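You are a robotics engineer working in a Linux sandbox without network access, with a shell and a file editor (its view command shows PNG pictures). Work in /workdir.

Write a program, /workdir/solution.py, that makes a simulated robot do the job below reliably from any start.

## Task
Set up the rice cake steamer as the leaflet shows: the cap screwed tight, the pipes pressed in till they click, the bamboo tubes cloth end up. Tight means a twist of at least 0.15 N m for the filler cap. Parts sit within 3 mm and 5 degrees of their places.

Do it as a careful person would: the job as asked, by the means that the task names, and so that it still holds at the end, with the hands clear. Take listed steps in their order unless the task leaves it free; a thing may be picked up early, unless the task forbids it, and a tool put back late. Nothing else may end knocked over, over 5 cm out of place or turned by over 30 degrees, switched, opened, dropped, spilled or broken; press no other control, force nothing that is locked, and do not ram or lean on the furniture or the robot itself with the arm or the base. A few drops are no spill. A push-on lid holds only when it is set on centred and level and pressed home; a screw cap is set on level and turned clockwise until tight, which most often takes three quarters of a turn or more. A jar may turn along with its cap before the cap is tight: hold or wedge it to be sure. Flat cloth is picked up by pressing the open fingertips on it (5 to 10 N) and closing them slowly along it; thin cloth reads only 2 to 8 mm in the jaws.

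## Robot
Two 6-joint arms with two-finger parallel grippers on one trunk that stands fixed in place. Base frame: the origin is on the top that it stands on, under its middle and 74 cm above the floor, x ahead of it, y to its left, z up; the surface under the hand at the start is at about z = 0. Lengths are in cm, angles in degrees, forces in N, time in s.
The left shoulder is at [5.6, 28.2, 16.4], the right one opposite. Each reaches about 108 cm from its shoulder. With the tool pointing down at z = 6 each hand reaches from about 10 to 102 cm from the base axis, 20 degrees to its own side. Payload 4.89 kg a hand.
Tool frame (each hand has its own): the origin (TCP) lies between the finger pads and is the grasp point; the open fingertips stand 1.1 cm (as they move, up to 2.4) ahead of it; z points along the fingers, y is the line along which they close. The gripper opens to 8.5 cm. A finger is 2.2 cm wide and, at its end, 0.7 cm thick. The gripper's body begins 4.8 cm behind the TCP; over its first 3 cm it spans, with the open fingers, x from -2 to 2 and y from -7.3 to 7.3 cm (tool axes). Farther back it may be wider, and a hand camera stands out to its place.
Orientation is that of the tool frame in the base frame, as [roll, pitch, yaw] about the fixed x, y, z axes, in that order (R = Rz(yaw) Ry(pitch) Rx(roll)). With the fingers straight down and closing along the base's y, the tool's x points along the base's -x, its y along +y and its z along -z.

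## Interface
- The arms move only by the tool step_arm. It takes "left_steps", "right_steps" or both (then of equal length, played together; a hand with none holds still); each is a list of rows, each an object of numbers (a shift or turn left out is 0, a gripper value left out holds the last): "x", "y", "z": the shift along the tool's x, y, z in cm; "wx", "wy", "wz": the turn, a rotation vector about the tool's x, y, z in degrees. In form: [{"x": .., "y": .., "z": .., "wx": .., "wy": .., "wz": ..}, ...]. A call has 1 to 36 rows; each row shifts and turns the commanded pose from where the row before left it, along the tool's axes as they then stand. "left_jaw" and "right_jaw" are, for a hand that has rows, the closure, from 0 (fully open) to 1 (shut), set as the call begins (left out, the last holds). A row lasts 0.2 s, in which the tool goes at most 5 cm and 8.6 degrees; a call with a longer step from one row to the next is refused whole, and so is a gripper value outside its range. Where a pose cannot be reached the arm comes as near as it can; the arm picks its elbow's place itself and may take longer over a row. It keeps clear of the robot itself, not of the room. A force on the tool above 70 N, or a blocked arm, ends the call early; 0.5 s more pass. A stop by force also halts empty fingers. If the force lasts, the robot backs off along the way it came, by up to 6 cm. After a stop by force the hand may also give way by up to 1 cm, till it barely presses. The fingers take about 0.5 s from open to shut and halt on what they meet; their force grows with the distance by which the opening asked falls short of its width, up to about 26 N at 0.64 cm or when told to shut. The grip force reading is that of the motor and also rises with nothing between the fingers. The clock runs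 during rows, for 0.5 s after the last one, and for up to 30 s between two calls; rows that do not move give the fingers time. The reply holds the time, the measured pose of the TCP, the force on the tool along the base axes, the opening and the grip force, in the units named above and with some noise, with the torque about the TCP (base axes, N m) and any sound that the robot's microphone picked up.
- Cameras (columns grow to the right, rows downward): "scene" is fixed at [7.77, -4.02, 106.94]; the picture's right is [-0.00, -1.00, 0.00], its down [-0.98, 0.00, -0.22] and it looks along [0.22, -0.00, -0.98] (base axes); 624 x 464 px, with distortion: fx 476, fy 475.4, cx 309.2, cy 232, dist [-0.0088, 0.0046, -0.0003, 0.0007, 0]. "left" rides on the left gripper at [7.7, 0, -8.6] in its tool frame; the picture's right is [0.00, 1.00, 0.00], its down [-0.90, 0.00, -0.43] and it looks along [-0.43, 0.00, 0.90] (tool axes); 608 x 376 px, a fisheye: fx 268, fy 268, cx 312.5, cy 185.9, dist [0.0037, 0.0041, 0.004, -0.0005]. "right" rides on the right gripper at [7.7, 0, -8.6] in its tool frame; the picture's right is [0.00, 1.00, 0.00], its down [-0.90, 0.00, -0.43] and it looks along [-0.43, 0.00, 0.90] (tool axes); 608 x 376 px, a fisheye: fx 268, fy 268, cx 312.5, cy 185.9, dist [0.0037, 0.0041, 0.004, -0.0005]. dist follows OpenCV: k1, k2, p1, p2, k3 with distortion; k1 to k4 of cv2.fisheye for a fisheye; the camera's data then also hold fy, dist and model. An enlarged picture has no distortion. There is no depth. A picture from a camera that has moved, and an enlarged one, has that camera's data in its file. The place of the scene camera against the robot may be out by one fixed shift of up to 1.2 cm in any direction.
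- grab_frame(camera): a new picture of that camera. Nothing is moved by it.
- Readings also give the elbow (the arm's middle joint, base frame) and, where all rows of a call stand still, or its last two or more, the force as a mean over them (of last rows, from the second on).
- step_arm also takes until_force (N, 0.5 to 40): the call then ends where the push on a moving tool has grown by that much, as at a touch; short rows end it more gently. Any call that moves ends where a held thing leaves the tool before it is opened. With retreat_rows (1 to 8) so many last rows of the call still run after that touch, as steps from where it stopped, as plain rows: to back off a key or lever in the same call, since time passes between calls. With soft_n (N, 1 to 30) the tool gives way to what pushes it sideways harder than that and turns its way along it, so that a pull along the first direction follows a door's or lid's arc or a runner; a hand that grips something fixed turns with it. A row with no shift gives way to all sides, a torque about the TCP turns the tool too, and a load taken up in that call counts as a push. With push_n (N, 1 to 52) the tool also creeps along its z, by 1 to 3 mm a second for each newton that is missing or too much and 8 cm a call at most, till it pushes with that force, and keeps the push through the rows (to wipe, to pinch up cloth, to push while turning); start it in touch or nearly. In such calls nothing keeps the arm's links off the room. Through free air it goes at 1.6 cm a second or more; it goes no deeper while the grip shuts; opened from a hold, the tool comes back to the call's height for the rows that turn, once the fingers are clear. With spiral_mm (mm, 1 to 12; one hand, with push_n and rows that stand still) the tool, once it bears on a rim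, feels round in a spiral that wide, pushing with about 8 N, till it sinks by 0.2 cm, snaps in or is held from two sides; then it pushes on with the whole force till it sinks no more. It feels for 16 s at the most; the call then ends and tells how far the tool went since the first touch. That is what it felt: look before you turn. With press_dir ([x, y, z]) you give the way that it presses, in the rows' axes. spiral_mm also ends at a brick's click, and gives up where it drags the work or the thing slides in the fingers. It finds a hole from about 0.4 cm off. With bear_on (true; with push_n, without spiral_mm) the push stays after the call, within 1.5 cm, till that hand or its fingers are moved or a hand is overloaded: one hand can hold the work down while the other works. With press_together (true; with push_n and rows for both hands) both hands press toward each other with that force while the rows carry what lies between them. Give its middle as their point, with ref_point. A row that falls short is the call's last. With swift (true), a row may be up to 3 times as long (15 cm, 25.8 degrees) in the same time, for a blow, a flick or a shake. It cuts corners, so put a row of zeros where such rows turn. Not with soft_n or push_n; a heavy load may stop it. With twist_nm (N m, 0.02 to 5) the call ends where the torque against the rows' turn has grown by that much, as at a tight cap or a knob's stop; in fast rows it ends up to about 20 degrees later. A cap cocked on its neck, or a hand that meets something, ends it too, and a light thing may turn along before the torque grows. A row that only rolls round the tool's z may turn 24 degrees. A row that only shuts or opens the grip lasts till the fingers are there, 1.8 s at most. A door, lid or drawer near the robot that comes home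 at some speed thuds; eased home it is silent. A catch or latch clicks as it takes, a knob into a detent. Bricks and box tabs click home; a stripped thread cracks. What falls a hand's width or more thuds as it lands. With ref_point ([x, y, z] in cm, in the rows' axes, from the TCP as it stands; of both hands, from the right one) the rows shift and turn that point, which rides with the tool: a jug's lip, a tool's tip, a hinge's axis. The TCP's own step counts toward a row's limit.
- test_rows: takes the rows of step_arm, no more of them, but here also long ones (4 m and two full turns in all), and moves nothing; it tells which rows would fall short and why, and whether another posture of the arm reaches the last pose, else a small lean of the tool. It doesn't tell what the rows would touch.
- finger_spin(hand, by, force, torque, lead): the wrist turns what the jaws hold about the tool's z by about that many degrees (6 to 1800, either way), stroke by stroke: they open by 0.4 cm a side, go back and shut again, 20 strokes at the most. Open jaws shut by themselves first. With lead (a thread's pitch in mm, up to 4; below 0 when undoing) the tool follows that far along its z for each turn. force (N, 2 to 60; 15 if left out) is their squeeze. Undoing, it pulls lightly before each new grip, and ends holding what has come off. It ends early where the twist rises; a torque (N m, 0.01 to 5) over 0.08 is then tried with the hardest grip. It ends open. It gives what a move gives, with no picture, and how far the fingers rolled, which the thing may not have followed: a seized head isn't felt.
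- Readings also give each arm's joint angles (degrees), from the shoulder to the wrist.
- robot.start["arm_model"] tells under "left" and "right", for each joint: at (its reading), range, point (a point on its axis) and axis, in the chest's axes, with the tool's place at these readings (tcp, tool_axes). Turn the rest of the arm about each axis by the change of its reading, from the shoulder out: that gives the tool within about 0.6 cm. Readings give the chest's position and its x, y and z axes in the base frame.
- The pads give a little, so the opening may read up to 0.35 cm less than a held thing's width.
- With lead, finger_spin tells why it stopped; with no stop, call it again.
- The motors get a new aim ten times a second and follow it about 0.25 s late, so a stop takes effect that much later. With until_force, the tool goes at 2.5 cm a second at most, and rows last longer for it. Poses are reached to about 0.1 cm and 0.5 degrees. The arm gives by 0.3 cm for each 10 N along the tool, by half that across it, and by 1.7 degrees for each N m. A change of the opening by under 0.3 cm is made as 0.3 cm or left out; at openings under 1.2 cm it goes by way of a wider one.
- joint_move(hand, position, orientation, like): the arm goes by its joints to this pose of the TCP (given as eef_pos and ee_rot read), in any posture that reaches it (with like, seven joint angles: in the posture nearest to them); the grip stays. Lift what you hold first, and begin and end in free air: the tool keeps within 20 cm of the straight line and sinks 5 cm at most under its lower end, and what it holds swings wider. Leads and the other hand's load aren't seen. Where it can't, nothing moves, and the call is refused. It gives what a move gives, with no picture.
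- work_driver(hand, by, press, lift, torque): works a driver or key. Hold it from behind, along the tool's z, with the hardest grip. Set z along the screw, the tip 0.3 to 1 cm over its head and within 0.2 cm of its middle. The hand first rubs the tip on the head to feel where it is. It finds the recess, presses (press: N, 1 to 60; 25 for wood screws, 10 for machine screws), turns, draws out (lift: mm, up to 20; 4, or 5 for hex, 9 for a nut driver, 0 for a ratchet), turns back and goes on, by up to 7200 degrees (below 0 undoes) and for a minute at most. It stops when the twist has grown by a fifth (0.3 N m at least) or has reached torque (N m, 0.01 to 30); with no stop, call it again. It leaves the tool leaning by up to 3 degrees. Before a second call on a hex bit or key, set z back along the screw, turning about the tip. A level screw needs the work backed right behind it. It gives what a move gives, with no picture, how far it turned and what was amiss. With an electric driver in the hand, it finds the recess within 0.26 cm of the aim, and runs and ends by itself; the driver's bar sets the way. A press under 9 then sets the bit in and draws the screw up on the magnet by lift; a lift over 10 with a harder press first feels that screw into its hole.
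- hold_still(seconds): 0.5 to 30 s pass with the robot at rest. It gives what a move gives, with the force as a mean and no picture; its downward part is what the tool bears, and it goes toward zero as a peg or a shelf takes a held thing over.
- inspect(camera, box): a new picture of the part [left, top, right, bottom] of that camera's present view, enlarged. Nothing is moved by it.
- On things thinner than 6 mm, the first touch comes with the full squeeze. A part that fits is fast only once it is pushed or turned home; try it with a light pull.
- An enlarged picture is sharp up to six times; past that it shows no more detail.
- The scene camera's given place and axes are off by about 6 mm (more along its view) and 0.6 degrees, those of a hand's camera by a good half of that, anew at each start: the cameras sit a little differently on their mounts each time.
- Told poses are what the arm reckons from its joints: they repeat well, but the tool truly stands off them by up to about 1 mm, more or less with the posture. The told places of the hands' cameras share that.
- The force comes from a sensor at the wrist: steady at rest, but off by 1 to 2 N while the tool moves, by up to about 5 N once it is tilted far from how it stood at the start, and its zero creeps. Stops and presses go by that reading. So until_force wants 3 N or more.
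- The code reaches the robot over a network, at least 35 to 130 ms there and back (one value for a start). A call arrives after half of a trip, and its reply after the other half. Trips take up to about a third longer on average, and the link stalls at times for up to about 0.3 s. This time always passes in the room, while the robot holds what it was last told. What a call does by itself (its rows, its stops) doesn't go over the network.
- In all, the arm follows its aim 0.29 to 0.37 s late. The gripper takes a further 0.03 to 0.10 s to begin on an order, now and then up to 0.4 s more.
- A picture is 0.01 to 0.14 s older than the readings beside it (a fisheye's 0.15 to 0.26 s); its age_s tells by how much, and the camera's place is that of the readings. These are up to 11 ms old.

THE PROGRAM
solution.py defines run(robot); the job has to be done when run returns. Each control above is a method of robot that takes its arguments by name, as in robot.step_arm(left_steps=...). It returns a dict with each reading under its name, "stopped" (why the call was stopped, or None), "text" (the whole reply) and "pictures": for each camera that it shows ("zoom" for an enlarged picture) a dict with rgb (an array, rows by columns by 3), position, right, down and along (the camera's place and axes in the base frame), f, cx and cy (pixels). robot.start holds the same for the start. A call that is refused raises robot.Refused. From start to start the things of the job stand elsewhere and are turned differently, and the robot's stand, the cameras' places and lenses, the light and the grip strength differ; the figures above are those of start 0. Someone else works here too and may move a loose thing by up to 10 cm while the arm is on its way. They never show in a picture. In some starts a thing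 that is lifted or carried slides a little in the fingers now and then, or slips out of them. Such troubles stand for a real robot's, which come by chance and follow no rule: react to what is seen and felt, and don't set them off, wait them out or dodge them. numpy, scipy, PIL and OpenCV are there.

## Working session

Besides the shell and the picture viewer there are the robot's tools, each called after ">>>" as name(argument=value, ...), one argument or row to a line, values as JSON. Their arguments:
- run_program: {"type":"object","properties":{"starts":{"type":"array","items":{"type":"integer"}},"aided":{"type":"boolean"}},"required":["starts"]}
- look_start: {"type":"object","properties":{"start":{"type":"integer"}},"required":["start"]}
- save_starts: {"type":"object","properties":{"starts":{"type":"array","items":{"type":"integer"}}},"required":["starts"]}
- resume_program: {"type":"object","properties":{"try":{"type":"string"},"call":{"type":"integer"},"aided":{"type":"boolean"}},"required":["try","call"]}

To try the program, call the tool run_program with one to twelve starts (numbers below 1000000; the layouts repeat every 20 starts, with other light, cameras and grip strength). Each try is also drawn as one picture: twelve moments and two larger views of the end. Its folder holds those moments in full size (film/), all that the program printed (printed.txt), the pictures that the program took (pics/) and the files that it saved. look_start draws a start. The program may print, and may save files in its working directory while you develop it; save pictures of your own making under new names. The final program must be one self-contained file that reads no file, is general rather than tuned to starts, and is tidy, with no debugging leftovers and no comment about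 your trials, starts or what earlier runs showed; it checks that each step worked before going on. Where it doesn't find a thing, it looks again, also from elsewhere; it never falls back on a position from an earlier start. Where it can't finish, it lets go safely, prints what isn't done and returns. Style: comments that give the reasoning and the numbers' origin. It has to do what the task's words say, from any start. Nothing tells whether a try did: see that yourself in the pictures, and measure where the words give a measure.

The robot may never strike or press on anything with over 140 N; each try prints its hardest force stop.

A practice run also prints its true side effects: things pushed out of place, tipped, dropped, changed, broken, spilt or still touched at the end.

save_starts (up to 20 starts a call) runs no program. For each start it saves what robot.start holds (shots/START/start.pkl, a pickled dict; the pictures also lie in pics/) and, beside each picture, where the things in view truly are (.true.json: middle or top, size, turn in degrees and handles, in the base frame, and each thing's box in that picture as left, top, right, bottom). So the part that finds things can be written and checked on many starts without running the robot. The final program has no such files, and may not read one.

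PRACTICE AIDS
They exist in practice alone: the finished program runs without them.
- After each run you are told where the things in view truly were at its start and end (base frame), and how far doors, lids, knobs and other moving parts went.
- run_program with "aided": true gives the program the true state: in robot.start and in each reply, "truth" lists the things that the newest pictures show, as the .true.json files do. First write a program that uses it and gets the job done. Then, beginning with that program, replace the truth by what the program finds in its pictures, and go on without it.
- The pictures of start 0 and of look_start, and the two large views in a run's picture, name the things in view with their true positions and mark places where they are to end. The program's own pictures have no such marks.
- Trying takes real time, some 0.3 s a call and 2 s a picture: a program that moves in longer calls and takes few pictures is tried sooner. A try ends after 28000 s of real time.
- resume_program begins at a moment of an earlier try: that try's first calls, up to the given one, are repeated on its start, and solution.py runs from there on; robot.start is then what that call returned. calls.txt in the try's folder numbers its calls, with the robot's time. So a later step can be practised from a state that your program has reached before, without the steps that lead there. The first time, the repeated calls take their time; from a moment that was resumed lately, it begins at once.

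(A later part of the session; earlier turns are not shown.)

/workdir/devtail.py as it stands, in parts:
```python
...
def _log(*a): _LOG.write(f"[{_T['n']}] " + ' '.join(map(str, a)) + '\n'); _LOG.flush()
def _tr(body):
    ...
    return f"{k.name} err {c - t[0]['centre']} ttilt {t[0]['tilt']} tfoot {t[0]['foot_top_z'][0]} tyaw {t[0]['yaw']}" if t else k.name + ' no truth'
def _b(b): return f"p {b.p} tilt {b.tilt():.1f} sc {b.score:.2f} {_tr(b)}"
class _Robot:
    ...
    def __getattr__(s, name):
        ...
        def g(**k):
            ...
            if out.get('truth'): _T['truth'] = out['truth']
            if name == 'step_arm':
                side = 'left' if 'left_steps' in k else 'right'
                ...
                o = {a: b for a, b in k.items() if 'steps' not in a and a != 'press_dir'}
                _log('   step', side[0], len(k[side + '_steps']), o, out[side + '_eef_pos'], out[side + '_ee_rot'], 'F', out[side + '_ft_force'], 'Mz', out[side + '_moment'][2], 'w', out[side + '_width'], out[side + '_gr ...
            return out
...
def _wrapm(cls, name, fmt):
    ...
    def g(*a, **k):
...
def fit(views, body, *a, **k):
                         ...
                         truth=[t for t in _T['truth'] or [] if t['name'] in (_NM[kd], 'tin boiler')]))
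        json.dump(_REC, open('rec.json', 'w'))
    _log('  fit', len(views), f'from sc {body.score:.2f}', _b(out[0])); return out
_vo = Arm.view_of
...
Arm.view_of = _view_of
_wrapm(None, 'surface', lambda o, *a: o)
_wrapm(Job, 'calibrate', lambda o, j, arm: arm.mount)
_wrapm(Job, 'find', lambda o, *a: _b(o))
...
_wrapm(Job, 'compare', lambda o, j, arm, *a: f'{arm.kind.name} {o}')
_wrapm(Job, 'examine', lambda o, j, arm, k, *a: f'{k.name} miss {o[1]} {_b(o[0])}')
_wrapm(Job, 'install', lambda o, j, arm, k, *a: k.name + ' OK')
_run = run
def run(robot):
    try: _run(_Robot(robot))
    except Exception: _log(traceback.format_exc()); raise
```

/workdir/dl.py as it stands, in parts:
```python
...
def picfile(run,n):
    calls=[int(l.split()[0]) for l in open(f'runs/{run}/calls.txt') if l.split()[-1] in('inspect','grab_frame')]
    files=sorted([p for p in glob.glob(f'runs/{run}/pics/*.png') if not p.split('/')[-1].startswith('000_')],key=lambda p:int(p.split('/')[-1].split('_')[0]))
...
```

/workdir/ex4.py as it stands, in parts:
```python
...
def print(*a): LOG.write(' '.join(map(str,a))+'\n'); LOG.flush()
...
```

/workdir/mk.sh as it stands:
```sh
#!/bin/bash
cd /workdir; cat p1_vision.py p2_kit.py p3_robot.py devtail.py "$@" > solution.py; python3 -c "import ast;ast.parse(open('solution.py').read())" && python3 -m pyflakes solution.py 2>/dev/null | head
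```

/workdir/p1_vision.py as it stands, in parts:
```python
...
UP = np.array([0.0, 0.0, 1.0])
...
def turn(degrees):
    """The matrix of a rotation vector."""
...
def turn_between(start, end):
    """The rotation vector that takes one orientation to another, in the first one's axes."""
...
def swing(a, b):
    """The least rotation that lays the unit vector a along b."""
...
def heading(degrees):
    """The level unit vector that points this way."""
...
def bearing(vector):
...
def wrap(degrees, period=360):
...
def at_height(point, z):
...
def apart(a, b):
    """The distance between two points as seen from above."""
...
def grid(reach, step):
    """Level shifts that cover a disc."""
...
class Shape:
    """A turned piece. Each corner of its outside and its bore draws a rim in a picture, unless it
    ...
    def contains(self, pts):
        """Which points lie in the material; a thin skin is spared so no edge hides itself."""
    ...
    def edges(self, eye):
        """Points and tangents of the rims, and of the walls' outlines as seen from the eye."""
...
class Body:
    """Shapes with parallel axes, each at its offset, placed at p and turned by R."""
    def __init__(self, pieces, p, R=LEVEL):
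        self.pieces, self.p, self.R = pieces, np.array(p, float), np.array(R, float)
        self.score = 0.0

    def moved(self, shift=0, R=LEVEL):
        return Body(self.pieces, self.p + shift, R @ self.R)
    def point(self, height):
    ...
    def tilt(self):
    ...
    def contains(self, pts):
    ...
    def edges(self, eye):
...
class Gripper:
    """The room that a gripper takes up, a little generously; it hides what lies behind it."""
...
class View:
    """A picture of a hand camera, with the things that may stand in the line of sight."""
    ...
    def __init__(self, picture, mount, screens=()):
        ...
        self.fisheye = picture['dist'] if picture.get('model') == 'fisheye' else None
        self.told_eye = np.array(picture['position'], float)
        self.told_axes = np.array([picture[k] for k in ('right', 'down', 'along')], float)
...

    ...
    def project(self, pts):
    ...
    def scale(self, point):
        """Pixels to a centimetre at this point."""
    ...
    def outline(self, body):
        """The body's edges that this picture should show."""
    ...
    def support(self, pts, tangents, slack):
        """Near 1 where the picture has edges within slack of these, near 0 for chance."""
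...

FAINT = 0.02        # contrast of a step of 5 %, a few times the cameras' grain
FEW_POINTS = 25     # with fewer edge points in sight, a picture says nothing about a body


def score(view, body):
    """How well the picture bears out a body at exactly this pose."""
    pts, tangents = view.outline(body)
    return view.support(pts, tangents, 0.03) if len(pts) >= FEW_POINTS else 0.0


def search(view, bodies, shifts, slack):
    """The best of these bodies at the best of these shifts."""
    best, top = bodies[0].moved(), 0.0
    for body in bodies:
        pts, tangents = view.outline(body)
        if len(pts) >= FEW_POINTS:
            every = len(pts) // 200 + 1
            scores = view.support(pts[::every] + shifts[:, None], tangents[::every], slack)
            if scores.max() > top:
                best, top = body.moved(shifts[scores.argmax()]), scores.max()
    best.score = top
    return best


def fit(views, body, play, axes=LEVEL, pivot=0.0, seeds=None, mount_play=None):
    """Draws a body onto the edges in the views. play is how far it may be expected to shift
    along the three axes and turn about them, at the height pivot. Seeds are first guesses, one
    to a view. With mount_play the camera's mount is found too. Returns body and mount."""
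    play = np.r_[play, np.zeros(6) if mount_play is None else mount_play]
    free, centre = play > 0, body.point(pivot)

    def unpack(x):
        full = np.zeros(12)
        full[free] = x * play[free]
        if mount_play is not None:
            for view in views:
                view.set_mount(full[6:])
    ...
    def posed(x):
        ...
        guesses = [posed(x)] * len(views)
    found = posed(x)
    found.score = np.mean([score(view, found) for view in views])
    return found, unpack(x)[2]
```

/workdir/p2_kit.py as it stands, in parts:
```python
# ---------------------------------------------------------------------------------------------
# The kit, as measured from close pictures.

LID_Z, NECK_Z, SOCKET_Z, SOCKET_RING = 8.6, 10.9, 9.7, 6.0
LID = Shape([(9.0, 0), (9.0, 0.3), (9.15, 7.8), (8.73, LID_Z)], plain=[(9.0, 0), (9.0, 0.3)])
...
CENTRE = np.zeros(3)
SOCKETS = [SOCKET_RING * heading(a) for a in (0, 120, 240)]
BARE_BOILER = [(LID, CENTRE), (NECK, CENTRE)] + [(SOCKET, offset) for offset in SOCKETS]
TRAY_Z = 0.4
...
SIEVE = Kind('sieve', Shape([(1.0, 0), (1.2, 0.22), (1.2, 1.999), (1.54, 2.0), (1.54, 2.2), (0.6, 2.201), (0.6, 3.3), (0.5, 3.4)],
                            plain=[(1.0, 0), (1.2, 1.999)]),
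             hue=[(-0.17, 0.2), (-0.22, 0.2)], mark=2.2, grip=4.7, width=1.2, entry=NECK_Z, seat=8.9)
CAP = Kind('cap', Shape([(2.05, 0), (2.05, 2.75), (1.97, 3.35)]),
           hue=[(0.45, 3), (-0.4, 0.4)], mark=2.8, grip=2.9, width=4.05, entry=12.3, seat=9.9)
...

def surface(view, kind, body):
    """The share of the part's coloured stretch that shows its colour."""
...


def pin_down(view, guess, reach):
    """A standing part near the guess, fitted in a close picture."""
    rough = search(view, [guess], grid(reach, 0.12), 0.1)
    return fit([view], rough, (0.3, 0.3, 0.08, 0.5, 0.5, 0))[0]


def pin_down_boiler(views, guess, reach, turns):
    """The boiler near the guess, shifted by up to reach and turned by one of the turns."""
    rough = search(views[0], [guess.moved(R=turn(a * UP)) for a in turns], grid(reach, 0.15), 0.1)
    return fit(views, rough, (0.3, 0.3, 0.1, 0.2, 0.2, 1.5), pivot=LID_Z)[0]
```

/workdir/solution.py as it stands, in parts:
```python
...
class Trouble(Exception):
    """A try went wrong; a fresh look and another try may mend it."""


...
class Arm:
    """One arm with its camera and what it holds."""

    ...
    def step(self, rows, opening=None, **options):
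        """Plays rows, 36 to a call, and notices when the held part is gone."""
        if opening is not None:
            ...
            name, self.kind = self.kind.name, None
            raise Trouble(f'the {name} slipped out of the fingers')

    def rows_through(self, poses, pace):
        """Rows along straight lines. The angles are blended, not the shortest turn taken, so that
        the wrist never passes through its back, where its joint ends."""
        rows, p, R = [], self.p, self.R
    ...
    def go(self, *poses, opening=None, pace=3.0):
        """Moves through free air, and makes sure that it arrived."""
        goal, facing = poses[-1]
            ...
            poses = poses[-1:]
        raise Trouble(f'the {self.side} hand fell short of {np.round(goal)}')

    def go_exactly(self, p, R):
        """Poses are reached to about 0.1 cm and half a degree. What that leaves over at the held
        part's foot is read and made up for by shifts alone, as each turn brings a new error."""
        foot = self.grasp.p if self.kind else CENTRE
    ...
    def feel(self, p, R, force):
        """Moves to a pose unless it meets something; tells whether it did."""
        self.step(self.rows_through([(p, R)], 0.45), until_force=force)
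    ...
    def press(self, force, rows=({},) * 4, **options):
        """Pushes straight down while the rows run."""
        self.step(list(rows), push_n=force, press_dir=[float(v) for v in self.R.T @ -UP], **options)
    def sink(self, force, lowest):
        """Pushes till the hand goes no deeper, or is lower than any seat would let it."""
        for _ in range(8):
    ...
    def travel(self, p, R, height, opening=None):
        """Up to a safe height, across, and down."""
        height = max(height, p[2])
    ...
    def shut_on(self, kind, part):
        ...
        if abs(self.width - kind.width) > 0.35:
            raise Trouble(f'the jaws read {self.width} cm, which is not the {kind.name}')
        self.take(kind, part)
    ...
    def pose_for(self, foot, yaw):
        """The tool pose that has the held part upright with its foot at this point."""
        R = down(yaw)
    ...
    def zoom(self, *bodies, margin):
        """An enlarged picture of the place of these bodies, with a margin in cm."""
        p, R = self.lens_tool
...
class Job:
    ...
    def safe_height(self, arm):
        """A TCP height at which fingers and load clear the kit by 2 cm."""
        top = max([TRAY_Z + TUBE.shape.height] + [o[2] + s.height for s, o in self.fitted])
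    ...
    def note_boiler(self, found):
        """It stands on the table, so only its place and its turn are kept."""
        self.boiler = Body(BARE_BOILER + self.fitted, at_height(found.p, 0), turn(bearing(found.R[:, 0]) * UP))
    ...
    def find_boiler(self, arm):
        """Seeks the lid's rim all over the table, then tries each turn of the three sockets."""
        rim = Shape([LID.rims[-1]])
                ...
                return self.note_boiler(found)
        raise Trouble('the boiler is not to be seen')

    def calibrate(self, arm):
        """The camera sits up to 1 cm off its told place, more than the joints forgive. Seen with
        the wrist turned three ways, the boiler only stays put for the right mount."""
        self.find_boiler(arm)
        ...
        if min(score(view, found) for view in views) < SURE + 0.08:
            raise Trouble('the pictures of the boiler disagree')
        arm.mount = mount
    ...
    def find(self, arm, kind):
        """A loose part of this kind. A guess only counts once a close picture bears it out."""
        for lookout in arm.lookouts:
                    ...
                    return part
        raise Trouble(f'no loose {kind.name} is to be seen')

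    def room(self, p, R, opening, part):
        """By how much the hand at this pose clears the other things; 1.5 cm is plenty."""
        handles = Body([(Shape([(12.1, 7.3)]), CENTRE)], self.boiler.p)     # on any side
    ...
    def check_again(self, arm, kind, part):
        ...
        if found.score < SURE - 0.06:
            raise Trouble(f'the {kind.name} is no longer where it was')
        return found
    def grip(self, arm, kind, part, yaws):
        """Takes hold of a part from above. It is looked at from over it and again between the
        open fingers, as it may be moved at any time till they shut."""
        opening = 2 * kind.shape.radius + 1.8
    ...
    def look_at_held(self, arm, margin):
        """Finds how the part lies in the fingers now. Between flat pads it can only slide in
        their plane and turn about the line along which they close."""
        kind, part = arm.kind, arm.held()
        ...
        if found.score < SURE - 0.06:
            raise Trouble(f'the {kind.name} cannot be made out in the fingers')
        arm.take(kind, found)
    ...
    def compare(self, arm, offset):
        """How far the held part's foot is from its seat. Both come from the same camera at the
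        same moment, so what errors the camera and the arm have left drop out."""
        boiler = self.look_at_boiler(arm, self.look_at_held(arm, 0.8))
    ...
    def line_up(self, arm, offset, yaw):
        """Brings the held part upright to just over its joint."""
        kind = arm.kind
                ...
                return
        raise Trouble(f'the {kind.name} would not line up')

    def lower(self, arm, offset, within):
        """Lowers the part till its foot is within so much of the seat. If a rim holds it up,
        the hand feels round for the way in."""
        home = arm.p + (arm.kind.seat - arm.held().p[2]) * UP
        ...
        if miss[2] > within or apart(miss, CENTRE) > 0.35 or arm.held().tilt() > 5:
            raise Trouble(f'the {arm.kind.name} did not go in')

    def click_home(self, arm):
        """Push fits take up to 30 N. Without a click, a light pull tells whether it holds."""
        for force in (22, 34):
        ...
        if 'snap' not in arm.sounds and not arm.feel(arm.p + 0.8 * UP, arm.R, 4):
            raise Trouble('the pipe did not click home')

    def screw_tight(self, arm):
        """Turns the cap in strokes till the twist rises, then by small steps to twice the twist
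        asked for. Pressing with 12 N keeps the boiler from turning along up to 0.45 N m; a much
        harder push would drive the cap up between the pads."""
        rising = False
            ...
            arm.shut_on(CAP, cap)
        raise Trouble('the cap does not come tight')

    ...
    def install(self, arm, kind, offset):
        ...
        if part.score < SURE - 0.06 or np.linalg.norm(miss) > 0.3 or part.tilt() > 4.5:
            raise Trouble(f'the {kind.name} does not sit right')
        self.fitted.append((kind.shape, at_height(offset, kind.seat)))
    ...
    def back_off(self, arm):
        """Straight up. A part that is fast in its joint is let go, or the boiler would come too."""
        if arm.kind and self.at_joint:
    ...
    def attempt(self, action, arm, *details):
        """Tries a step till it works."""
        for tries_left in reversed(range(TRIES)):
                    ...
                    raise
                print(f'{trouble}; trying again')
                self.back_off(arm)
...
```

View /workdir/view/a.png

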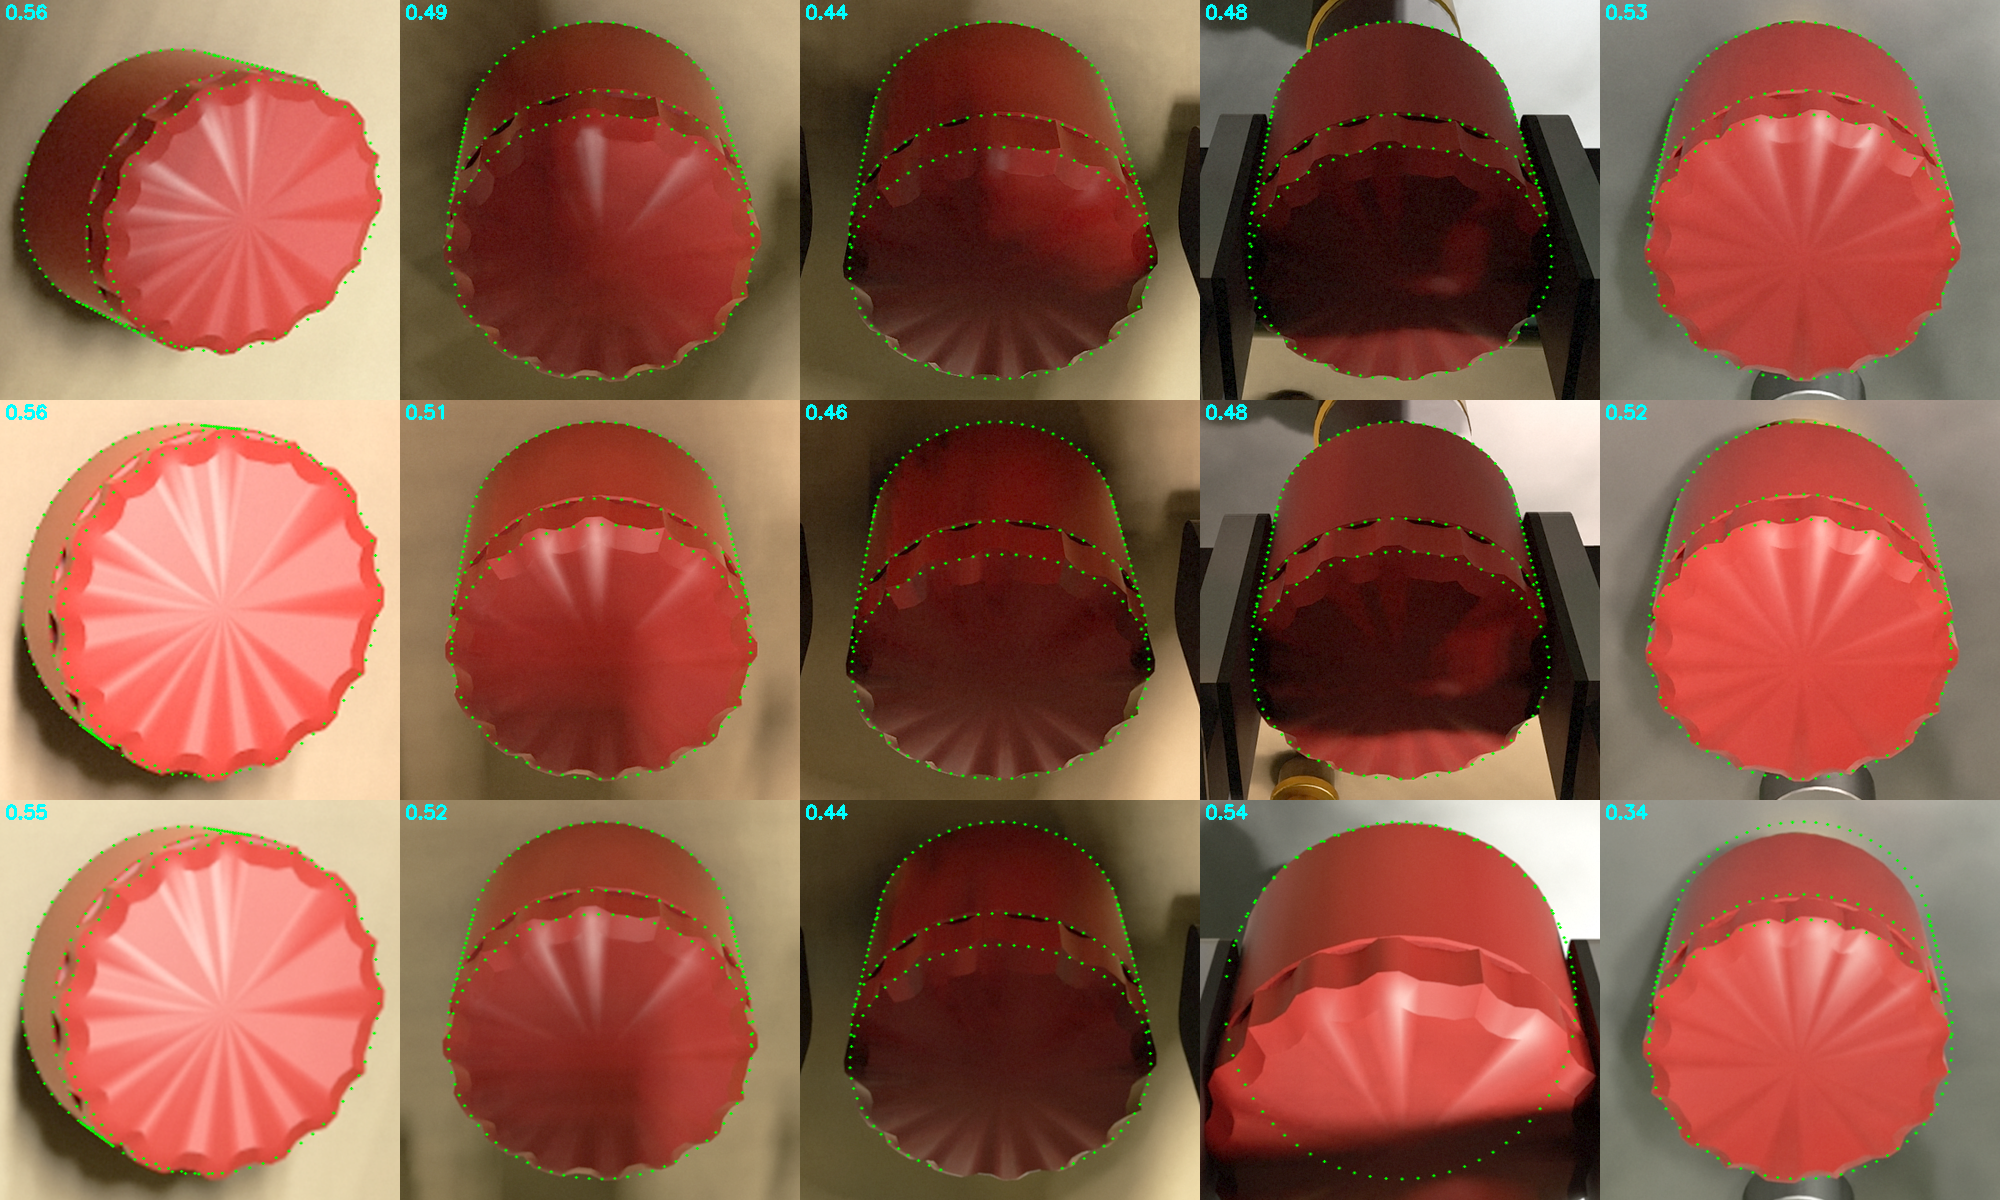

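```bash
cd /workdir && mkdir -p old && cp p1_vision.py p2_kit.py p3_robot.py devtail.py old/ && python3 - <<'E'
import re
s=open('p1_vision.py').read()
s=s.replace("""        self.score = 0.0

    def moved""","""        self.score = self.evidence = 0.0        # see judge()

    def moved""")
a=s.index("FAINT = 0.02"); b=s.index("def fit(")
s=s[:a]+'''FAINT = 0.02        # contrast of a step of 5 %, a few times the cameras' grain
CHANCE = 0.2        # support that a body finds in a cluttered picture where it is not
FEW_POINTS = 25     # with fewer edge points in sight, a picture says nothing about a body


def judge(body, support, points):
    """The score tells whether a body is there. Rival poses are weighed by their evidence, as a
    mean alone would favour one that hides its weak edges behind the fingers."""
    body.score = support if points >= FEW_POINTS else 0.0
    body.evidence = (body.score - CHANCE) * max(points, FEW_POINTS)
    return body


def borne_out(view, body):
    """The body, judged at exactly its pose."""
    pts, tangents = view.outline(body)
    return judge(body.moved(), view.support(pts, tangents, 0.03) if len(pts) else 0, len(pts))


def best(bodies):
    return max(bodies, key=lambda body: body.evidence)


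def search(view, bodies, shifts, slack):
    """The best of these bodies at the best of these shifts."""
    found = [judge(bodies[0].moved(), 0, 1e6)]
    for body in bodies:
        pts, tangents = view.outline(body)
        if len(pts) >= FEW_POINTS:
            every = len(pts) // 200 + 1
            scores = view.support(pts[::every] + shifts[:, None], tangents[::every], slack)
            found.append(judge(body.moved(shifts[scores.argmax()]), scores.max(), len(pts)))
    return best(found)


'''+s[b:]
s=s.replace("""    found = posed(x)
    found.score = np.mean([score(view, found) for view in views])
    return found, unpack(x)[2]""","""    return borne_out(views[0], posed(x)), unpack(x)[2]""")
open('p1_vision.py','w').write(s)

s=open('p2_kit.py').read()
a=s.index("def surface(")
s=s[:a]+'''def pin_down(view, guess, reach):
    """A standing part near the guess, fitted in a close picture."""
    rough = search(view, [guess], grid(reach, 0.12), 0.1)
    return fit([view], rough, (0.3, 0.3, 0.08, 0.5, 0.5, 0))[0]


def pin_down_boiler(view, guess, reach, turns):
    """The boiler near the guess, shifted by up to reach and turned by one of the turns."""
    rough = search(view, [guess.moved(R=turn(a * UP)) for a in turns], grid(reach, 0.15), 0.1)
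    return fit([view], rough, (0.3, 0.3, 0.1, 0.2, 0.2, 1.5), pivot=LID_Z)[0]
'''
open('p2_kit.py','w').write(s)
E
cat > p3_robot.py <<'E'


# ---------------------------------------------------------------------------------------------
# The arms

class Trouble(Exception):
    """A try went wrong; a fresh look and another try may mend it."""


DOWN = np.diag([-1.0, 1.0, -1.0])       # fingers down, closing along y, camera toward the robot
FINGERTIPS = 2.4                        # how far they reach past the TCP at the most
WIDE = 8.5                              # the jaws' full opening
STILL = [{}] * 2                        # the arm trails its aim, and a picture is 0.26 s old


def down(yaw):
    return turn(yaw * UP) @ DOWN


class Arm:
    """One arm with its camera and what it holds."""

    def __init__(self, robot, side, rest, lookouts):
        self.robot, self.side, self.rest, self.lookouts = robot, side, rest, lookouts
        self.mount = np.zeros(6)
        self.kind = self.grasp = None           # the held part's kind, and its pose in the tool
        self.sounds = ''
        self.read(robot.start)
        self.lens = robot.start['pictures'][side]
        self.lens_tool = self.p, self.R

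    def call(self, control, **arguments):
        try:
            return getattr(self.robot, control)(**arguments)
        except self.robot.Refused as refusal:
            raise Trouble(f'{control} was refused ({refusal})') from refusal

    def read(self, reply):
        side = self.side
        self.p = np.array(reply[side + '_eef_pos'], float)
        self.R = Rotation.from_euler('xyz', reply[side + '_ee_rot'], degrees=True).as_matrix()
        self.width, self.twist = reply[side + '_width'], reply[side + '_moment'][2]
        self.stopped = reply['stopped']
        self.sounds += str(reply.get('heard') or '')

    # -- moving

    def step(self, rows, opening=None, **options):
        """Plays rows, 36 to a call, and notices when the held part is gone."""
        if opening is not None:
            options[self.side + '_jaw'] = float(np.clip(1 - opening / WIDE, 0, 1))
        for first in range(0, len(rows), 36):
            options[self.side + '_steps'] = rows[first:first + 36]
            self.read(self.call('step_arm', **options))
            if self.stopped:
                break
        if self.kind and self.width < self.kind.width - 0.7:
            name, self.kind = self.kind.name, None
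            raise Trouble(f'the {name} slipped out of the fingers')

    def rows_through(self, poses, pace):
        """Rows along straight lines. The angles are blended, not the shortest turn taken, so that
        the wrist never passes through its back, where its joint ends."""
        rows, p, R = [], self.p, self.R
        for goal, facing in poses:
            start, end = Rotation.from_matrix([R @ DOWN, facing @ DOWN]).as_euler('xyz', True)
            count = int(max(np.linalg.norm(goal - p) / pace, np.abs(end - start).sum() / 8)) + 1
            shift = (goal - p) / count
            for angles in np.linspace(start, end, count + 1)[1:]:
                after = Rotation.from_euler('xyz', angles, degrees=True).as_matrix() @ DOWN
                values = map(float, [*R.T @ shift, *turn_between(R, after)])
                rows.append(dict(zip(('x', 'y', 'z', 'wx', 'wy', 'wz'), values)))
                R = after
            p = goal
        return rows

    def go(self, *poses, opening=None, pace=3.0):
        """Moves through free air, and makes sure that it arrived."""
        goal, facing = poses[-1]
        for _ in range(2):
            self.step(self.rows_through(poses, pace) + STILL, opening)
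            if self.stopped:
                self.step(STILL)
                break
            if max(np.linalg.norm(self.p - goal) / 0.5,
                   np.linalg.norm(turn_between(self.R, facing)) / 3) < 1:
                return
            poses = poses[-1:]
        raise Trouble(f'the {self.side} hand fell short of {np.round(goal)}')

    def go_exactly(self, p, R):
        """Poses are reached to about 0.1 cm and half a degree. What that leaves over at the held
        part's foot is read and made up for by shifts alone, as each turn brings a new error."""
        self.descend(p, R)
        foot = self.grasp.p if self.kind else CENTRE
        for _ in range(3):
            left_over = p + R @ foot - self.p - self.R @ foot
            if apart(left_over, CENTRE) < 0.05:
                return
            self.go((self.p + 0.7 * left_over * [1, 1, 0], self.R))

    def feel(self, p, R, force, pace=0.45):
        """Moves to a pose unless it meets something; tells whether it did."""
        self.step(self.rows_through([(p, R)], pace), until_force=force)
        met = bool(self.stopped)
        self.step(STILL)
        return met

    def descend(self, p, R):
        """Moves where the way should be free, but things are near."""
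        if self.feel(p, R, 6):
            raise Trouble(f'something was in the way of the {self.side} hand')

    def held_back(self):
        """Whether the held part withstands a pull. It is slow and light: the boiler weighs 8 N."""
        return self.feel(self.p + 0.8 * UP, self.R, 4, pace=0.1)

    def travel(self, p, R, height, opening=None):
        """Up to a safe height, across, and down."""
        height = max(height, p[2])
        rise = (at_height(self.p, max(height, self.p[2])), self.R)
        self.go(rise, (at_height(p, height), R), opening=opening)
        if height > p[2]:
            self.descend(p, R)

    def press(self, force, rows=({},) * 4, **options):
        """Pushes straight down while the rows run."""
        self.step(list(rows), push_n=force, press_dir=(self.R.T @ -UP).tolist(), **options)

    def sink(self, force, lowest):
        """Pushes till the hand goes no deeper, or is lower than any seat would let it."""
        for _ in range(8):
            before = self.p[2]
            self.press(force)
            if before - self.p[2] < 0.06 or self.p[2] < lowest:
                return

    # -- holding

    def jaws(self, opening):
        self.step([{}] * 4, opening)

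    def take(self, kind, part):
        self.kind = kind
        self.grasp = kind.body((part.p - self.p) @ self.R, self.R.T @ part.R)

    def shut_on(self, kind, part):
        self.jaws(0)
        if abs(self.width - kind.width) > 0.35:
            raise Trouble(f'the jaws read {self.width} cm, which is not the {kind.name}')
        self.take(kind, part)
        self.grasp.p[1] = 0                     # the jaws centre it

    def let_go(self):
        self.kind = None
        self.jaws(self.width + 1.4)

    def held(self):
        return self.kind.body(self.p + self.R @ self.grasp.p, self.R @ self.grasp.R)

    def pose_for(self, foot, yaw):
        """The tool pose that has the held part upright with its foot at this point."""
        R = down(yaw)
        R = swing(R @ self.grasp.R[:, 2], UP) @ R
        return foot - R @ self.grasp.p, R

    # -- looking

    def view_of(self, picture):
        return View(picture, self.mount, [Gripper(self.p, self.R, self.width)])

    def frame(self):
        return self.view_of(self.call('grab_frame', camera=self.side)['pictures'][self.side])

    def zoom(self, *bodies, margin):
        """An enlarged picture of the place of these bodies, with a margin in cm."""
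        p, R = self.lens_tool
        carried = self.R @ R.T
        lens = {**self.lens, 'position': self.p + carried @ (self.lens['position'] - p),
                **{k: carried @ self.lens[k] for k in ('right', 'down', 'along')}}
        view = View(lens, self.mount)
        pts = np.vstack([body.edges(view.eye)[0] for body in bodies])
        uv, pad = view.project(pts), margin * view.scale(pts.mean(0))
        size = np.array(view.rgb.shape[1::-1])
        low = np.clip(uv.min(0) - pad, 0, size - 60)
        high = np.clip(uv.max(0) + pad, low + 60, size)
        reply = self.call('inspect', camera=self.side, box=[int(v) for v in (*low, *high)])
        return self.view_of(reply['pictures']['zoom'])


# ---------------------------------------------------------------------------------------------
# The job

SURE = 0.4          # a clear view of a thing scores 0.5 to 0.8, chance 0.35 at the most
LIKELY = 0.3        # enough for a thing that is expected there and half hidden by the fingers
TRIES = 6
CAP_YAW = 85        # from here the wrist has 200 degrees of clockwise travel
HEIGHT_DOUBT = np.linspace(-1.2, 1.2, 7)[:, None] * UP      # of a camera not yet calibrated


class Job:
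    def __init__(self, robot):
        # Each arm rests out of the other's way; its lookouts lie high over its side of the table.
        self.left = Arm(robot, 'left', (30, 45, 38), [
            (33, 22, 36), (35, 38, 31), (30, 6, 34), (42, 22, 38), (24, 25, 31)])
        self.right = Arm(robot, 'right', (30, -48, 38), [
            (33, -35, 36), (35, -20, 33), (30, -48, 33), (42, -35, 38), (24, -35, 33)])
        self.boiler = None
        self.fitted = []            # the pieces that have been put on the boiler
        self.loose = []             # parts last seen standing about
        self.origin = None          # the tool pose in which the part in work was picked up,
        self.at_joint = False       # whether it has been brought to its joint,
        self.fastened = False       # and whether it has been pushed or screwed home there

    def safe_height(self, arm):
        """A TCP height at which fingers and load clear the kit by 2 cm."""
        top = max([TRAY_Z + TUBE.shape.height] + [o[2] + s.height for s, o in self.fitted])
        return top + 2 + max(np.linalg.norm(arm.grasp.p) if arm.kind else 0, FINGERTIPS)

    def visit(self, arm, p, R, opening=None):
        arm.travel(np.array(p, float), R, self.safe_height(arm), opening)

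    def park(self, arm):
        self.visit(arm, arm.rest, DOWN, WIDE)

    # -- the boiler

    def note_boiler(self, found):
        """It stands on the table, so only its place and its turn are kept."""
        R = turn(bearing(found.R[:, 0]) * UP)
        self.boiler = Body(BARE_BOILER + self.fitted, at_height(found.p, 0), R)

    def place(self, offset, z, boiler=None):
        boiler = boiler or self.boiler
        return boiler.p + boiler.R @ at_height(offset, z)

    def boiler_view(self, arm, yaw=0, height=21, aside=(0, 0), margin=2):
        """A picture of the whole lid from this height above it, past the fingers."""
        R = down(yaw)
        z = max(LID_Z + height, self.safe_height(arm))
        self.visit(arm, at_height(self.boiler.p + R @ [*aside, 0], z), R, None if arm.kind else WIDE)
        view = arm.zoom(self.boiler, margin=margin)
        view.screens += [arm.held()] if arm.kind else []
        return view

    def find_boiler(self, arm):
        """Seeks the lid's rim all over the table, then tries each turn of the three sockets."""
        rim = Body([(Shape([LID.rims[-1]]), CENTRE)], CENTRE)
        places = TABLE[::2, ::2].reshape(-1, 3) * [1, 1, 0]
        earlier = self.boiler or rim
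        for lookout in sorted(arm.lookouts, key=lambda p: abs(p[1])):
            self.visit(arm, at_height(lookout, max(lookout[2], self.safe_height(arm))), DOWN)
            view = arm.frame()
            pts, tangents = rim.edges(view.eye)
            place = places[view.support(pts[::2] + places[:, None], tangents[::2], 0.3).argmax()]
            self.note_boiler(earlier.moved(place - earlier.p))
            view = self.boiler_view(arm, aside=(-4, 0))
            lid = search(view, [rim.moved(place + z) for z in HEIGHT_DOUBT], grid(2.1, 0.15), 0.1)
            found = pin_down_boiler(view, self.boiler.moved(lid.p - place), 0.3, range(-60, 60, 2))
            if found.score > SURE:
                return self.note_boiler(found)
        raise Trouble('the boiler is not to be seen')

    def calibrate(self, arm):
        """The camera sits up to 1 cm off its told place, more than the joints forgive. Seen with
        the wrist turned three ways, the boiler only stays put for the right mount."""
        self.find_boiler(arm)
        views, seeds = [], []
        for yaw, height, aside in ((0, 18, (-4, 0)), (-75, 13, (-4, 3)), (75, 13, (-4, -3))):
            view = self.boiler_view(arm, yaw, height, aside, margin=1.5)
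            rough = search(view, [self.boiler.moved(z) for z in HEIGHT_DOUBT], grid(2.1, 0.15), 0.1)
            views.append(view)
            seeds.append(fit([view], rough, (0.5, 0.5, 0.5, 0.5, 0.5, 2), pivot=LID_Z)[0])
        found, mount = fit(views, self.boiler, (1, 1, 0, 0, 0, 5), seeds=seeds,
                           mount_play=(0.3, 0.3, 0.5, 0.4, 0.4, 0.4))
        if min(borne_out(view, found).score for view in views) < SURE + 0.04:
            raise Trouble('the pictures of the boiler disagree')
        arm.mount = mount
        self.note_boiler(found)

    def survey(self, arm, yaw=0):
        """Looks where the boiler stands now. Only a view of all three sockets tells its turn."""
        for _ in range(2):
            view = self.boiler_view(arm, yaw)
            found = pin_down_boiler(view, self.boiler, 0.9, range(-14, 15, 2))
            if found.score > SURE:
                return self.note_boiler(found)
            self.find_boiler(arm)
        raise Trouble('the boiler cannot be made out')

    # -- picking up

    def find(self, arm, kind):
        """A loose part of this kind. A guess only counts once a close picture bears it out."""
        for lookout in arm.lookouts:
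            self.visit(arm, lookout, DOWN, WIDE)
            view = arm.frame()
            view.screens.append(self.boiler)
            seen = {k: [g for g in guesses(view, k) if apart(g.p, self.boiler.p) > 10] for k in KINDS}
            self.loose = [g for k in KINDS for g in seen[k] if g.score > LIKELY]
            for guess in seen[kind][:5]:
                part = pin_down(arm.zoom(guess, margin=2.5), guess, 1.5)
                if part.score > SURE + 0.05:
                    return part
        raise Trouble(f'no loose {kind.name} is to be seen')

    def room(self, p, R, opening, part):
        """By how much the hand at this pose clears the other things; 1.5 cm is plenty."""
        handles = Body([(Shape([(12.1, 7.3)]), CENTRE)], self.boiler.p)     # on any side
        things = [self.boiler, handles] + [b for b in self.loose if apart(b.p, part.p) > 2]
        pts = np.vstack([thing.edges(p)[0] for thing in things])
        pts = pts[np.hypot(*(pts - part.p)[:, :2].T) > 2.2]
        for margin in (1.5, 1.0, 0.5, 0.1):
            near = pts + margin * np.array([heading(a) for a in range(0, 360, 45)])[:, None]
            camera = (np.abs((near - p) @ R - [7.7, 0, -14]) < [4, 4, 8.5]).all(-1)
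            if not (Gripper(p, R, opening).contains(near) | camera).any():
                return margin
        return 0

    def check_again(self, arm, kind, part):
        view = arm.zoom(part, margin=1.2)
        view.screens.append(self.boiler)
        found = pin_down(view, part, 0.8)
        if found.score < LIKELY:
            raise Trouble(f'the {kind.name} is no longer where it was')
        return found

    def grip(self, arm, kind, part, yaws):
        """Takes hold of a part from above. It is looked at from over it and again between the
        open fingers, as it may be moved at any time till they shut."""
        opening = 2 * kind.shape.radius + 1.8
        R = max((swing(UP, part.R[:, 2]) @ down(yaw) for yaw in yaws),
                key=lambda R: self.room(part.point(kind.grip), R, opening, part))
        over = kind.shape.height + FINGERTIPS + 1.5
        self.visit(arm, part.point(over), R, opening)
        part = self.check_again(arm, kind, part)
        arm.go((part.point(over), R), pace=1.0)
        arm.descend(part.point(kind.grip), R)
        part = self.check_again(arm, kind, part)
        if np.linalg.norm(arm.p - part.point(kind.grip)) > 0.12:
            arm.descend(part.point(kind.grip), R)
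        arm.shut_on(kind, part)
        self.origin = arm.p, arm.R

    def pick(self, arm, kind):
        self.grip(arm, kind, self.find(arm, kind), (0, 20, -20, 40, -40, 60, -60, 80, -80))
        arm.go((arm.p + 2.5 * UP, arm.R), pace=0.8)     # gently out of its collar or off its peg

    # -- putting on

    def look_at_held(self, arm):
        """Finds how the part lies in the fingers now. Between flat pads it can only slide in
        their plane and turn about the line along which they close."""
        kind, part = arm.kind, arm.held()
        view = arm.zoom(part, part.moved(-1.5 * UP), margin=0.8)
        view.screens.append(self.boiler)
        pinch = min(kind.grip, kind.shape.height - 0.5)
        slides = 0.07 * np.array([(x, 0, z) for x in range(-7, 8) for z in range(-20, 50)]) @ arm.R.T
        found = fit([view], part, (0.04, 0.06, 0.15, 0.3, 0.7, 0), arm.R, pinch)[0]
        for turns, doubtful in (((0, -2, 2, -4, 4), 0.65), (np.r_[-30:-5:3, 6:31:3], 0.42)):
            if found.score < doubtful:
                tipped = [part.moved(R=turn(a * arm.R[:, 1])) for a in turns]
                tipped = [b.moved(part.point(pinch) - b.point(pinch)) for b in tipped]
                rough = search(view, tipped, slides, 0.05)
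                other = fit([view], rough, (0.08, 0.06, 0.15, 0.3, 1.5, 0), arm.R, pinch)[0]
                if other.evidence > found.evidence + 0.12 * abs(found.evidence):
                    found = other
        if found.score < LIKELY:
            raise Trouble(f'the {kind.name} cannot be made out in the fingers')
        arm.take(kind, found)
        view.screens[-1] = found
        return view

    def compare(self, arm, offset):
        """How far the held part's foot is from its seat. Both come from the same camera at the
        same moment, so what errors the camera and the arm have left drop out."""
        close = self.look_at_held(arm)
        view = arm.zoom(self.boiler, margin=0.8)
        view.screens.append(arm.held())
        rough = search(view, [self.boiler], grid(0.7, 0.1), 0.08)
        boiler = fit([view, close], rough, (0.2, 0.2, 0.08, 0.2, 0.2, 0.7), pivot=LID_Z)[0]
        if boiler.score < LIKELY:
            raise Trouble('the boiler is not where it was')
        return arm.held().p - self.place(offset, arm.kind.seat, boiler)

    def line_up(self, arm, offset, yaw):
        """Brings the held part upright to just over its joint."""
        kind = arm.kind
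        self.survey(arm)
        self.look_at_held(arm)
        mouth = self.place(offset, kind.entry)
        self.visit(arm, *arm.pose_for(mouth + 1.6 * UP, yaw))
        for _ in range(4):
            miss = self.compare(arm, offset)
            mouth = arm.held().p - miss + (kind.entry - kind.seat) * UP
            if apart(miss, CENTRE) < 0.3 and arm.held().tilt() < 2:
                return arm.go_exactly(*arm.pose_for(mouth + 0.45 * UP, yaw))
            arm.descend(*arm.pose_for(mouth + 1.6 * UP, yaw))
        raise Trouble(f'the {kind.name} would not line up')

    def lower(self, arm, offset, within):
        """Lowers the part till its foot is within so much of the seat. If a rim holds it up,
        the hand feels round for the way in."""
        home = arm.p + (arm.kind.seat - arm.held().p[2]) * UP
        arm.feel(home, arm.R, 4)
        arm.sink(6, home[2] - 0.6)
        miss = self.compare(arm, offset)
        if miss[2] > within and apart(miss, CENTRE) < 0.5:
            arm.press(8, spiral_mm=2.5)
            miss = self.compare(arm, offset)
        if miss[2] > within or apart(miss, CENTRE) > 0.7 or arm.held().tilt() > 5:
            raise Trouble(f'the {arm.kind.name} did not go in')

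    @staticmethod
    def regrip(arm, part, yaw):
        """Takes a new hold of a part that stands in its joint."""
        kind = arm.kind
        arm.let_go()
        arm.go((at_height(arm.p, max(arm.p[2], part.p[2] + kind.grip + 0.2)), down(yaw)))
        arm.go_exactly(part.point(kind.grip), down(yaw))
        arm.shut_on(kind, part)

    @staticmethod
    def click_home(arm):
        """Push fits take up to 30 N. Without a click, a light pull tells whether it holds."""
        for force in (22, 34):
            if 'snap' not in arm.sounds:
                arm.press(force, [{}] * 6)
        if 'snap' not in arm.sounds and not arm.held_back():
            raise Trouble('the pipe did not click home')

    def screw_tight(self, arm):
        """Turns the cap in strokes till the twist rises, then by small steps to twice the twist
        asked for. Pressing with 12 N keeps the boiler from turning along up to 0.45 N m; a much
        harder push would drive the cap up between the pads."""
        rising = False
        for _ in range(9):
            start, twists = arm.held().p, []
            if not rising:
                arm.press(10, [{'wz': 8.0}] * 25, twist_nm=0.1)
                rising = bool(arm.stopped)
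            while rising and len(twists) < 13 and sum(t > 0.28 for t in twists) < 2:
                arm.press(12, [{'wz': 1.5}] * 2 + [{}] * 3)
                twists.append(arm.twist)
            if sum(t > 0.21 for t in twists) >= 2:
                return
            rising = sum(t > 0.1 for t in twists[-3:]) >= 2
            # An offset of the hand runs round in a stroke, so the axis is the mean of both ends;
            # the thread's pitch of 3 mm has drawn the cap down.
            foot = at_height((start + arm.held().p) / 2, max(CAP.seat, start[2] - 0.17))
            self.regrip(arm, CAP.body(foot), CAP_YAW)
        raise Trouble('the cap does not come tight')

    def examine(self, arm, kind, offset):
        """The part at this joint, if there is one, and whether it sits right. A view that finds
        fault is checked from other sides."""
        found = []
        for yaw in (0, -50, 50):
            self.survey(arm, yaw)
            seated = kind.body(self.place(offset, kind.seat))
            view = arm.zoom(seated, margin=2)
            view.screens.append(self.boiler)
            raised = [seated.moved(z * UP) for z in np.arange(0, kind.entry - kind.seat + 0.3, 0.2)]
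            part = fit([view], search(view, raised, grid(0.5, 0.1), 0.08), (0.2, 0.2, 0.2, 2, 2, 0))[0]
            if part.score > SURE:
                if np.linalg.norm(part.p - seated.p) < 0.3 and part.tilt() < 4.5:
                    return part, True
                found.append(part)
        return best(found) if found else None, False

    def put_on(self, arm, kind, offset, yaw):
        """Brings the held part into its joint, fastens it and takes the hand away."""
        if not self.at_joint:
            arm.sounds, self.fastened = '', False
            self.line_up(arm, offset, yaw)
            self.at_joint = True
        # The cap starts its thread 0.7 cm above its seat; a pipe rests on its catch.
        self.lower(arm, offset, {CAP: 1.0, PIPE: 0.6}.get(kind, 0.22))
        if kind in (CAP, PIPE) and arm.grasp.p[2] > kind.grip + 0.7:
            self.regrip(arm, kind.body(arm.held().p), yaw)          # it has slid to the fingertips
        if kind is CAP:
            self.screw_tight(arm)
        if kind is PIPE:
            self.click_home(arm)
        self.fastened = True
        arm.let_go()
        arm.go((at_height(arm.p, kind.seat + kind.shape.height + FINGERTIPS + 1), arm.R), pace=1.0)

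    def install(self, arm, kind, offset):
        """Works on one joint, from wherever an earlier try has left it, till it sits right."""
        # The fingers close along the ring of sockets, where they meet neither cap nor neighbours.
        yaw = wrap(bearing(self.boiler.R @ offset), 180) if offset.any() else CAP_YAW * (kind is CAP)
        for _ in range(3):
            if self.at_joint and not arm.kind:
                part, right = self.examine(arm, kind, offset)
                if right and self.fastened:
                    self.fitted.append((kind.shape, at_height(offset, kind.seat)))
                    self.at_joint = self.fastened = False
                    return self.note_boiler(self.boiler)
                if part:
                    self.grip(arm, kind, part, [yaw])
                self.at_joint = bool(part) and (right or arm.held_back())
            if not arm.kind:
                self.pick(arm, kind)
            self.put_on(arm, kind, offset, yaw)
        raise Trouble(f'the {kind.name} does not sit right')

    # -- the whole

    def back_off(self, arm):
        """Straight up. A part that is fast in its joint is let go, or the boiler would come too."""
        if arm.kind and self.at_joint:
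            self.at_joint = arm.held_back()
            if self.at_joint:
                arm.let_go()
        if not arm.kind:
            arm.jaws(max(arm.width + 1, 3))
        arm.go((at_height(arm.p, max(arm.p[2], self.safe_height(arm))), arm.R), pace=1.0)

    def attempt(self, action, arm, *details):
        """Tries a step till it works."""
        for tried in range(TRIES):
            try:
                if tried:
                    self.back_off(arm)
                return action(arm, *details)
            except Trouble as trouble:
                if tried == TRIES - 1:
                    raise
                print(f'{trouble}; trying again')

    def withdraw(self, arm):
        """Sets down what the hand holds where it was picked up, and takes the hand clear."""
        self.back_off(arm)
        if arm.kind:
            p, R = self.origin
            self.visit(arm, p + 4 * UP, R)
            arm.feel(p, R, 4)
            arm.let_go()
        self.park(arm)


def run(robot):
    job = Job(robot)
    left, right = job.left, job.right
    # The leaflet's order. Each arm fetches the parts from the tray on its own side.
    steps = [(left, SIEVE, CENTRE), (left, CAP, CENTRE)]
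    steps += [(left, PIPE, socket) for socket in SOCKETS]
    steps += [(right, TUBE, SOCKETS[i]) for i in (1, 0, 2)]
    arm = right
    try:
        for arm in (left, right):
            job.attempt(job.park, arm)
        job.attempt(job.calibrate, right)
        job.attempt(job.park, right)
        arm = left
        job.attempt(job.calibrate, left)
        while steps:
            if steps[0][0] is not arm:
                job.attempt(job.park, arm)
            arm = steps[0][0]
            job.attempt(job.install, *steps[0])
            steps.pop(0)
        print('The steamer is set up.')
    except Trouble as trouble:
        print(f'Stopping: {trouble}. Not fitted:', ', '.join(kind.name for _, kind, _ in steps))
    try:
        job.attempt(job.withdraw, arm)
    except Trouble as trouble:
        print(f'The hand could not be taken clear: {trouble}')
E
python3 - <<'E'
s=open('/workdir/devtail.py').read()
s=s.replace("_wrapm(None, 'surface', lambda o, *a: o)\n","")
s=s.replace("""f'{k.name} miss {o[1]} {_b(o[0])}')""","""f'{k.name} right {o[1]} {_b(o[0]) if o[0] else None}')""")
s=s.replace("""_wrapm(Job, 'install',""","""_wrapm(Job, 'survey', lambda o, j, *a: _b(_T['last']))
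_wrapm(Job, 'back_off', lambda o, j, *a: j.at_joint)
_wrapm(Job, 'install',""")
s=s.replace("sc {b.score:.2f} {_tr(b)}","sc {b.score:.2f} ev {b.evidence:.0f} {_tr(b)}")
s=s.replace("        json.dump(_REC, open('rec.json', 'w'))\n","")
s=s.replace("""    except Exception: _log(traceback.format_exc()); raise""","""    except Exception: _log(traceback.format_exc()); raise
    finally: json.dump(_REC, open('rec.json', 'w'))""")
s=s.replace("""_log('  fit', len(views),""","""_log('  fit', len(views), sys._getframe(1).f_code.co_name,""")
open('/workdir/devtail.py','w').write(s)
E
./mk.sh; cat start0/pics/000_left.json | head -c 600
```

```text
{"position": [48.1, 27.21, 43.24], "right": [-0.0009, 1.0, 0.0018], "down": [0.9029, -0.0, 0.4299], "along": [0.4299, 0.002, -0.9029], "f": 268.0, "cx": 312.5, "cy": 185.9, "fy": 268.0, "dist": [0.0037, 0.0041, 0.004, -0.0005], "model": "fisheye", "age_s": 0.171}
```

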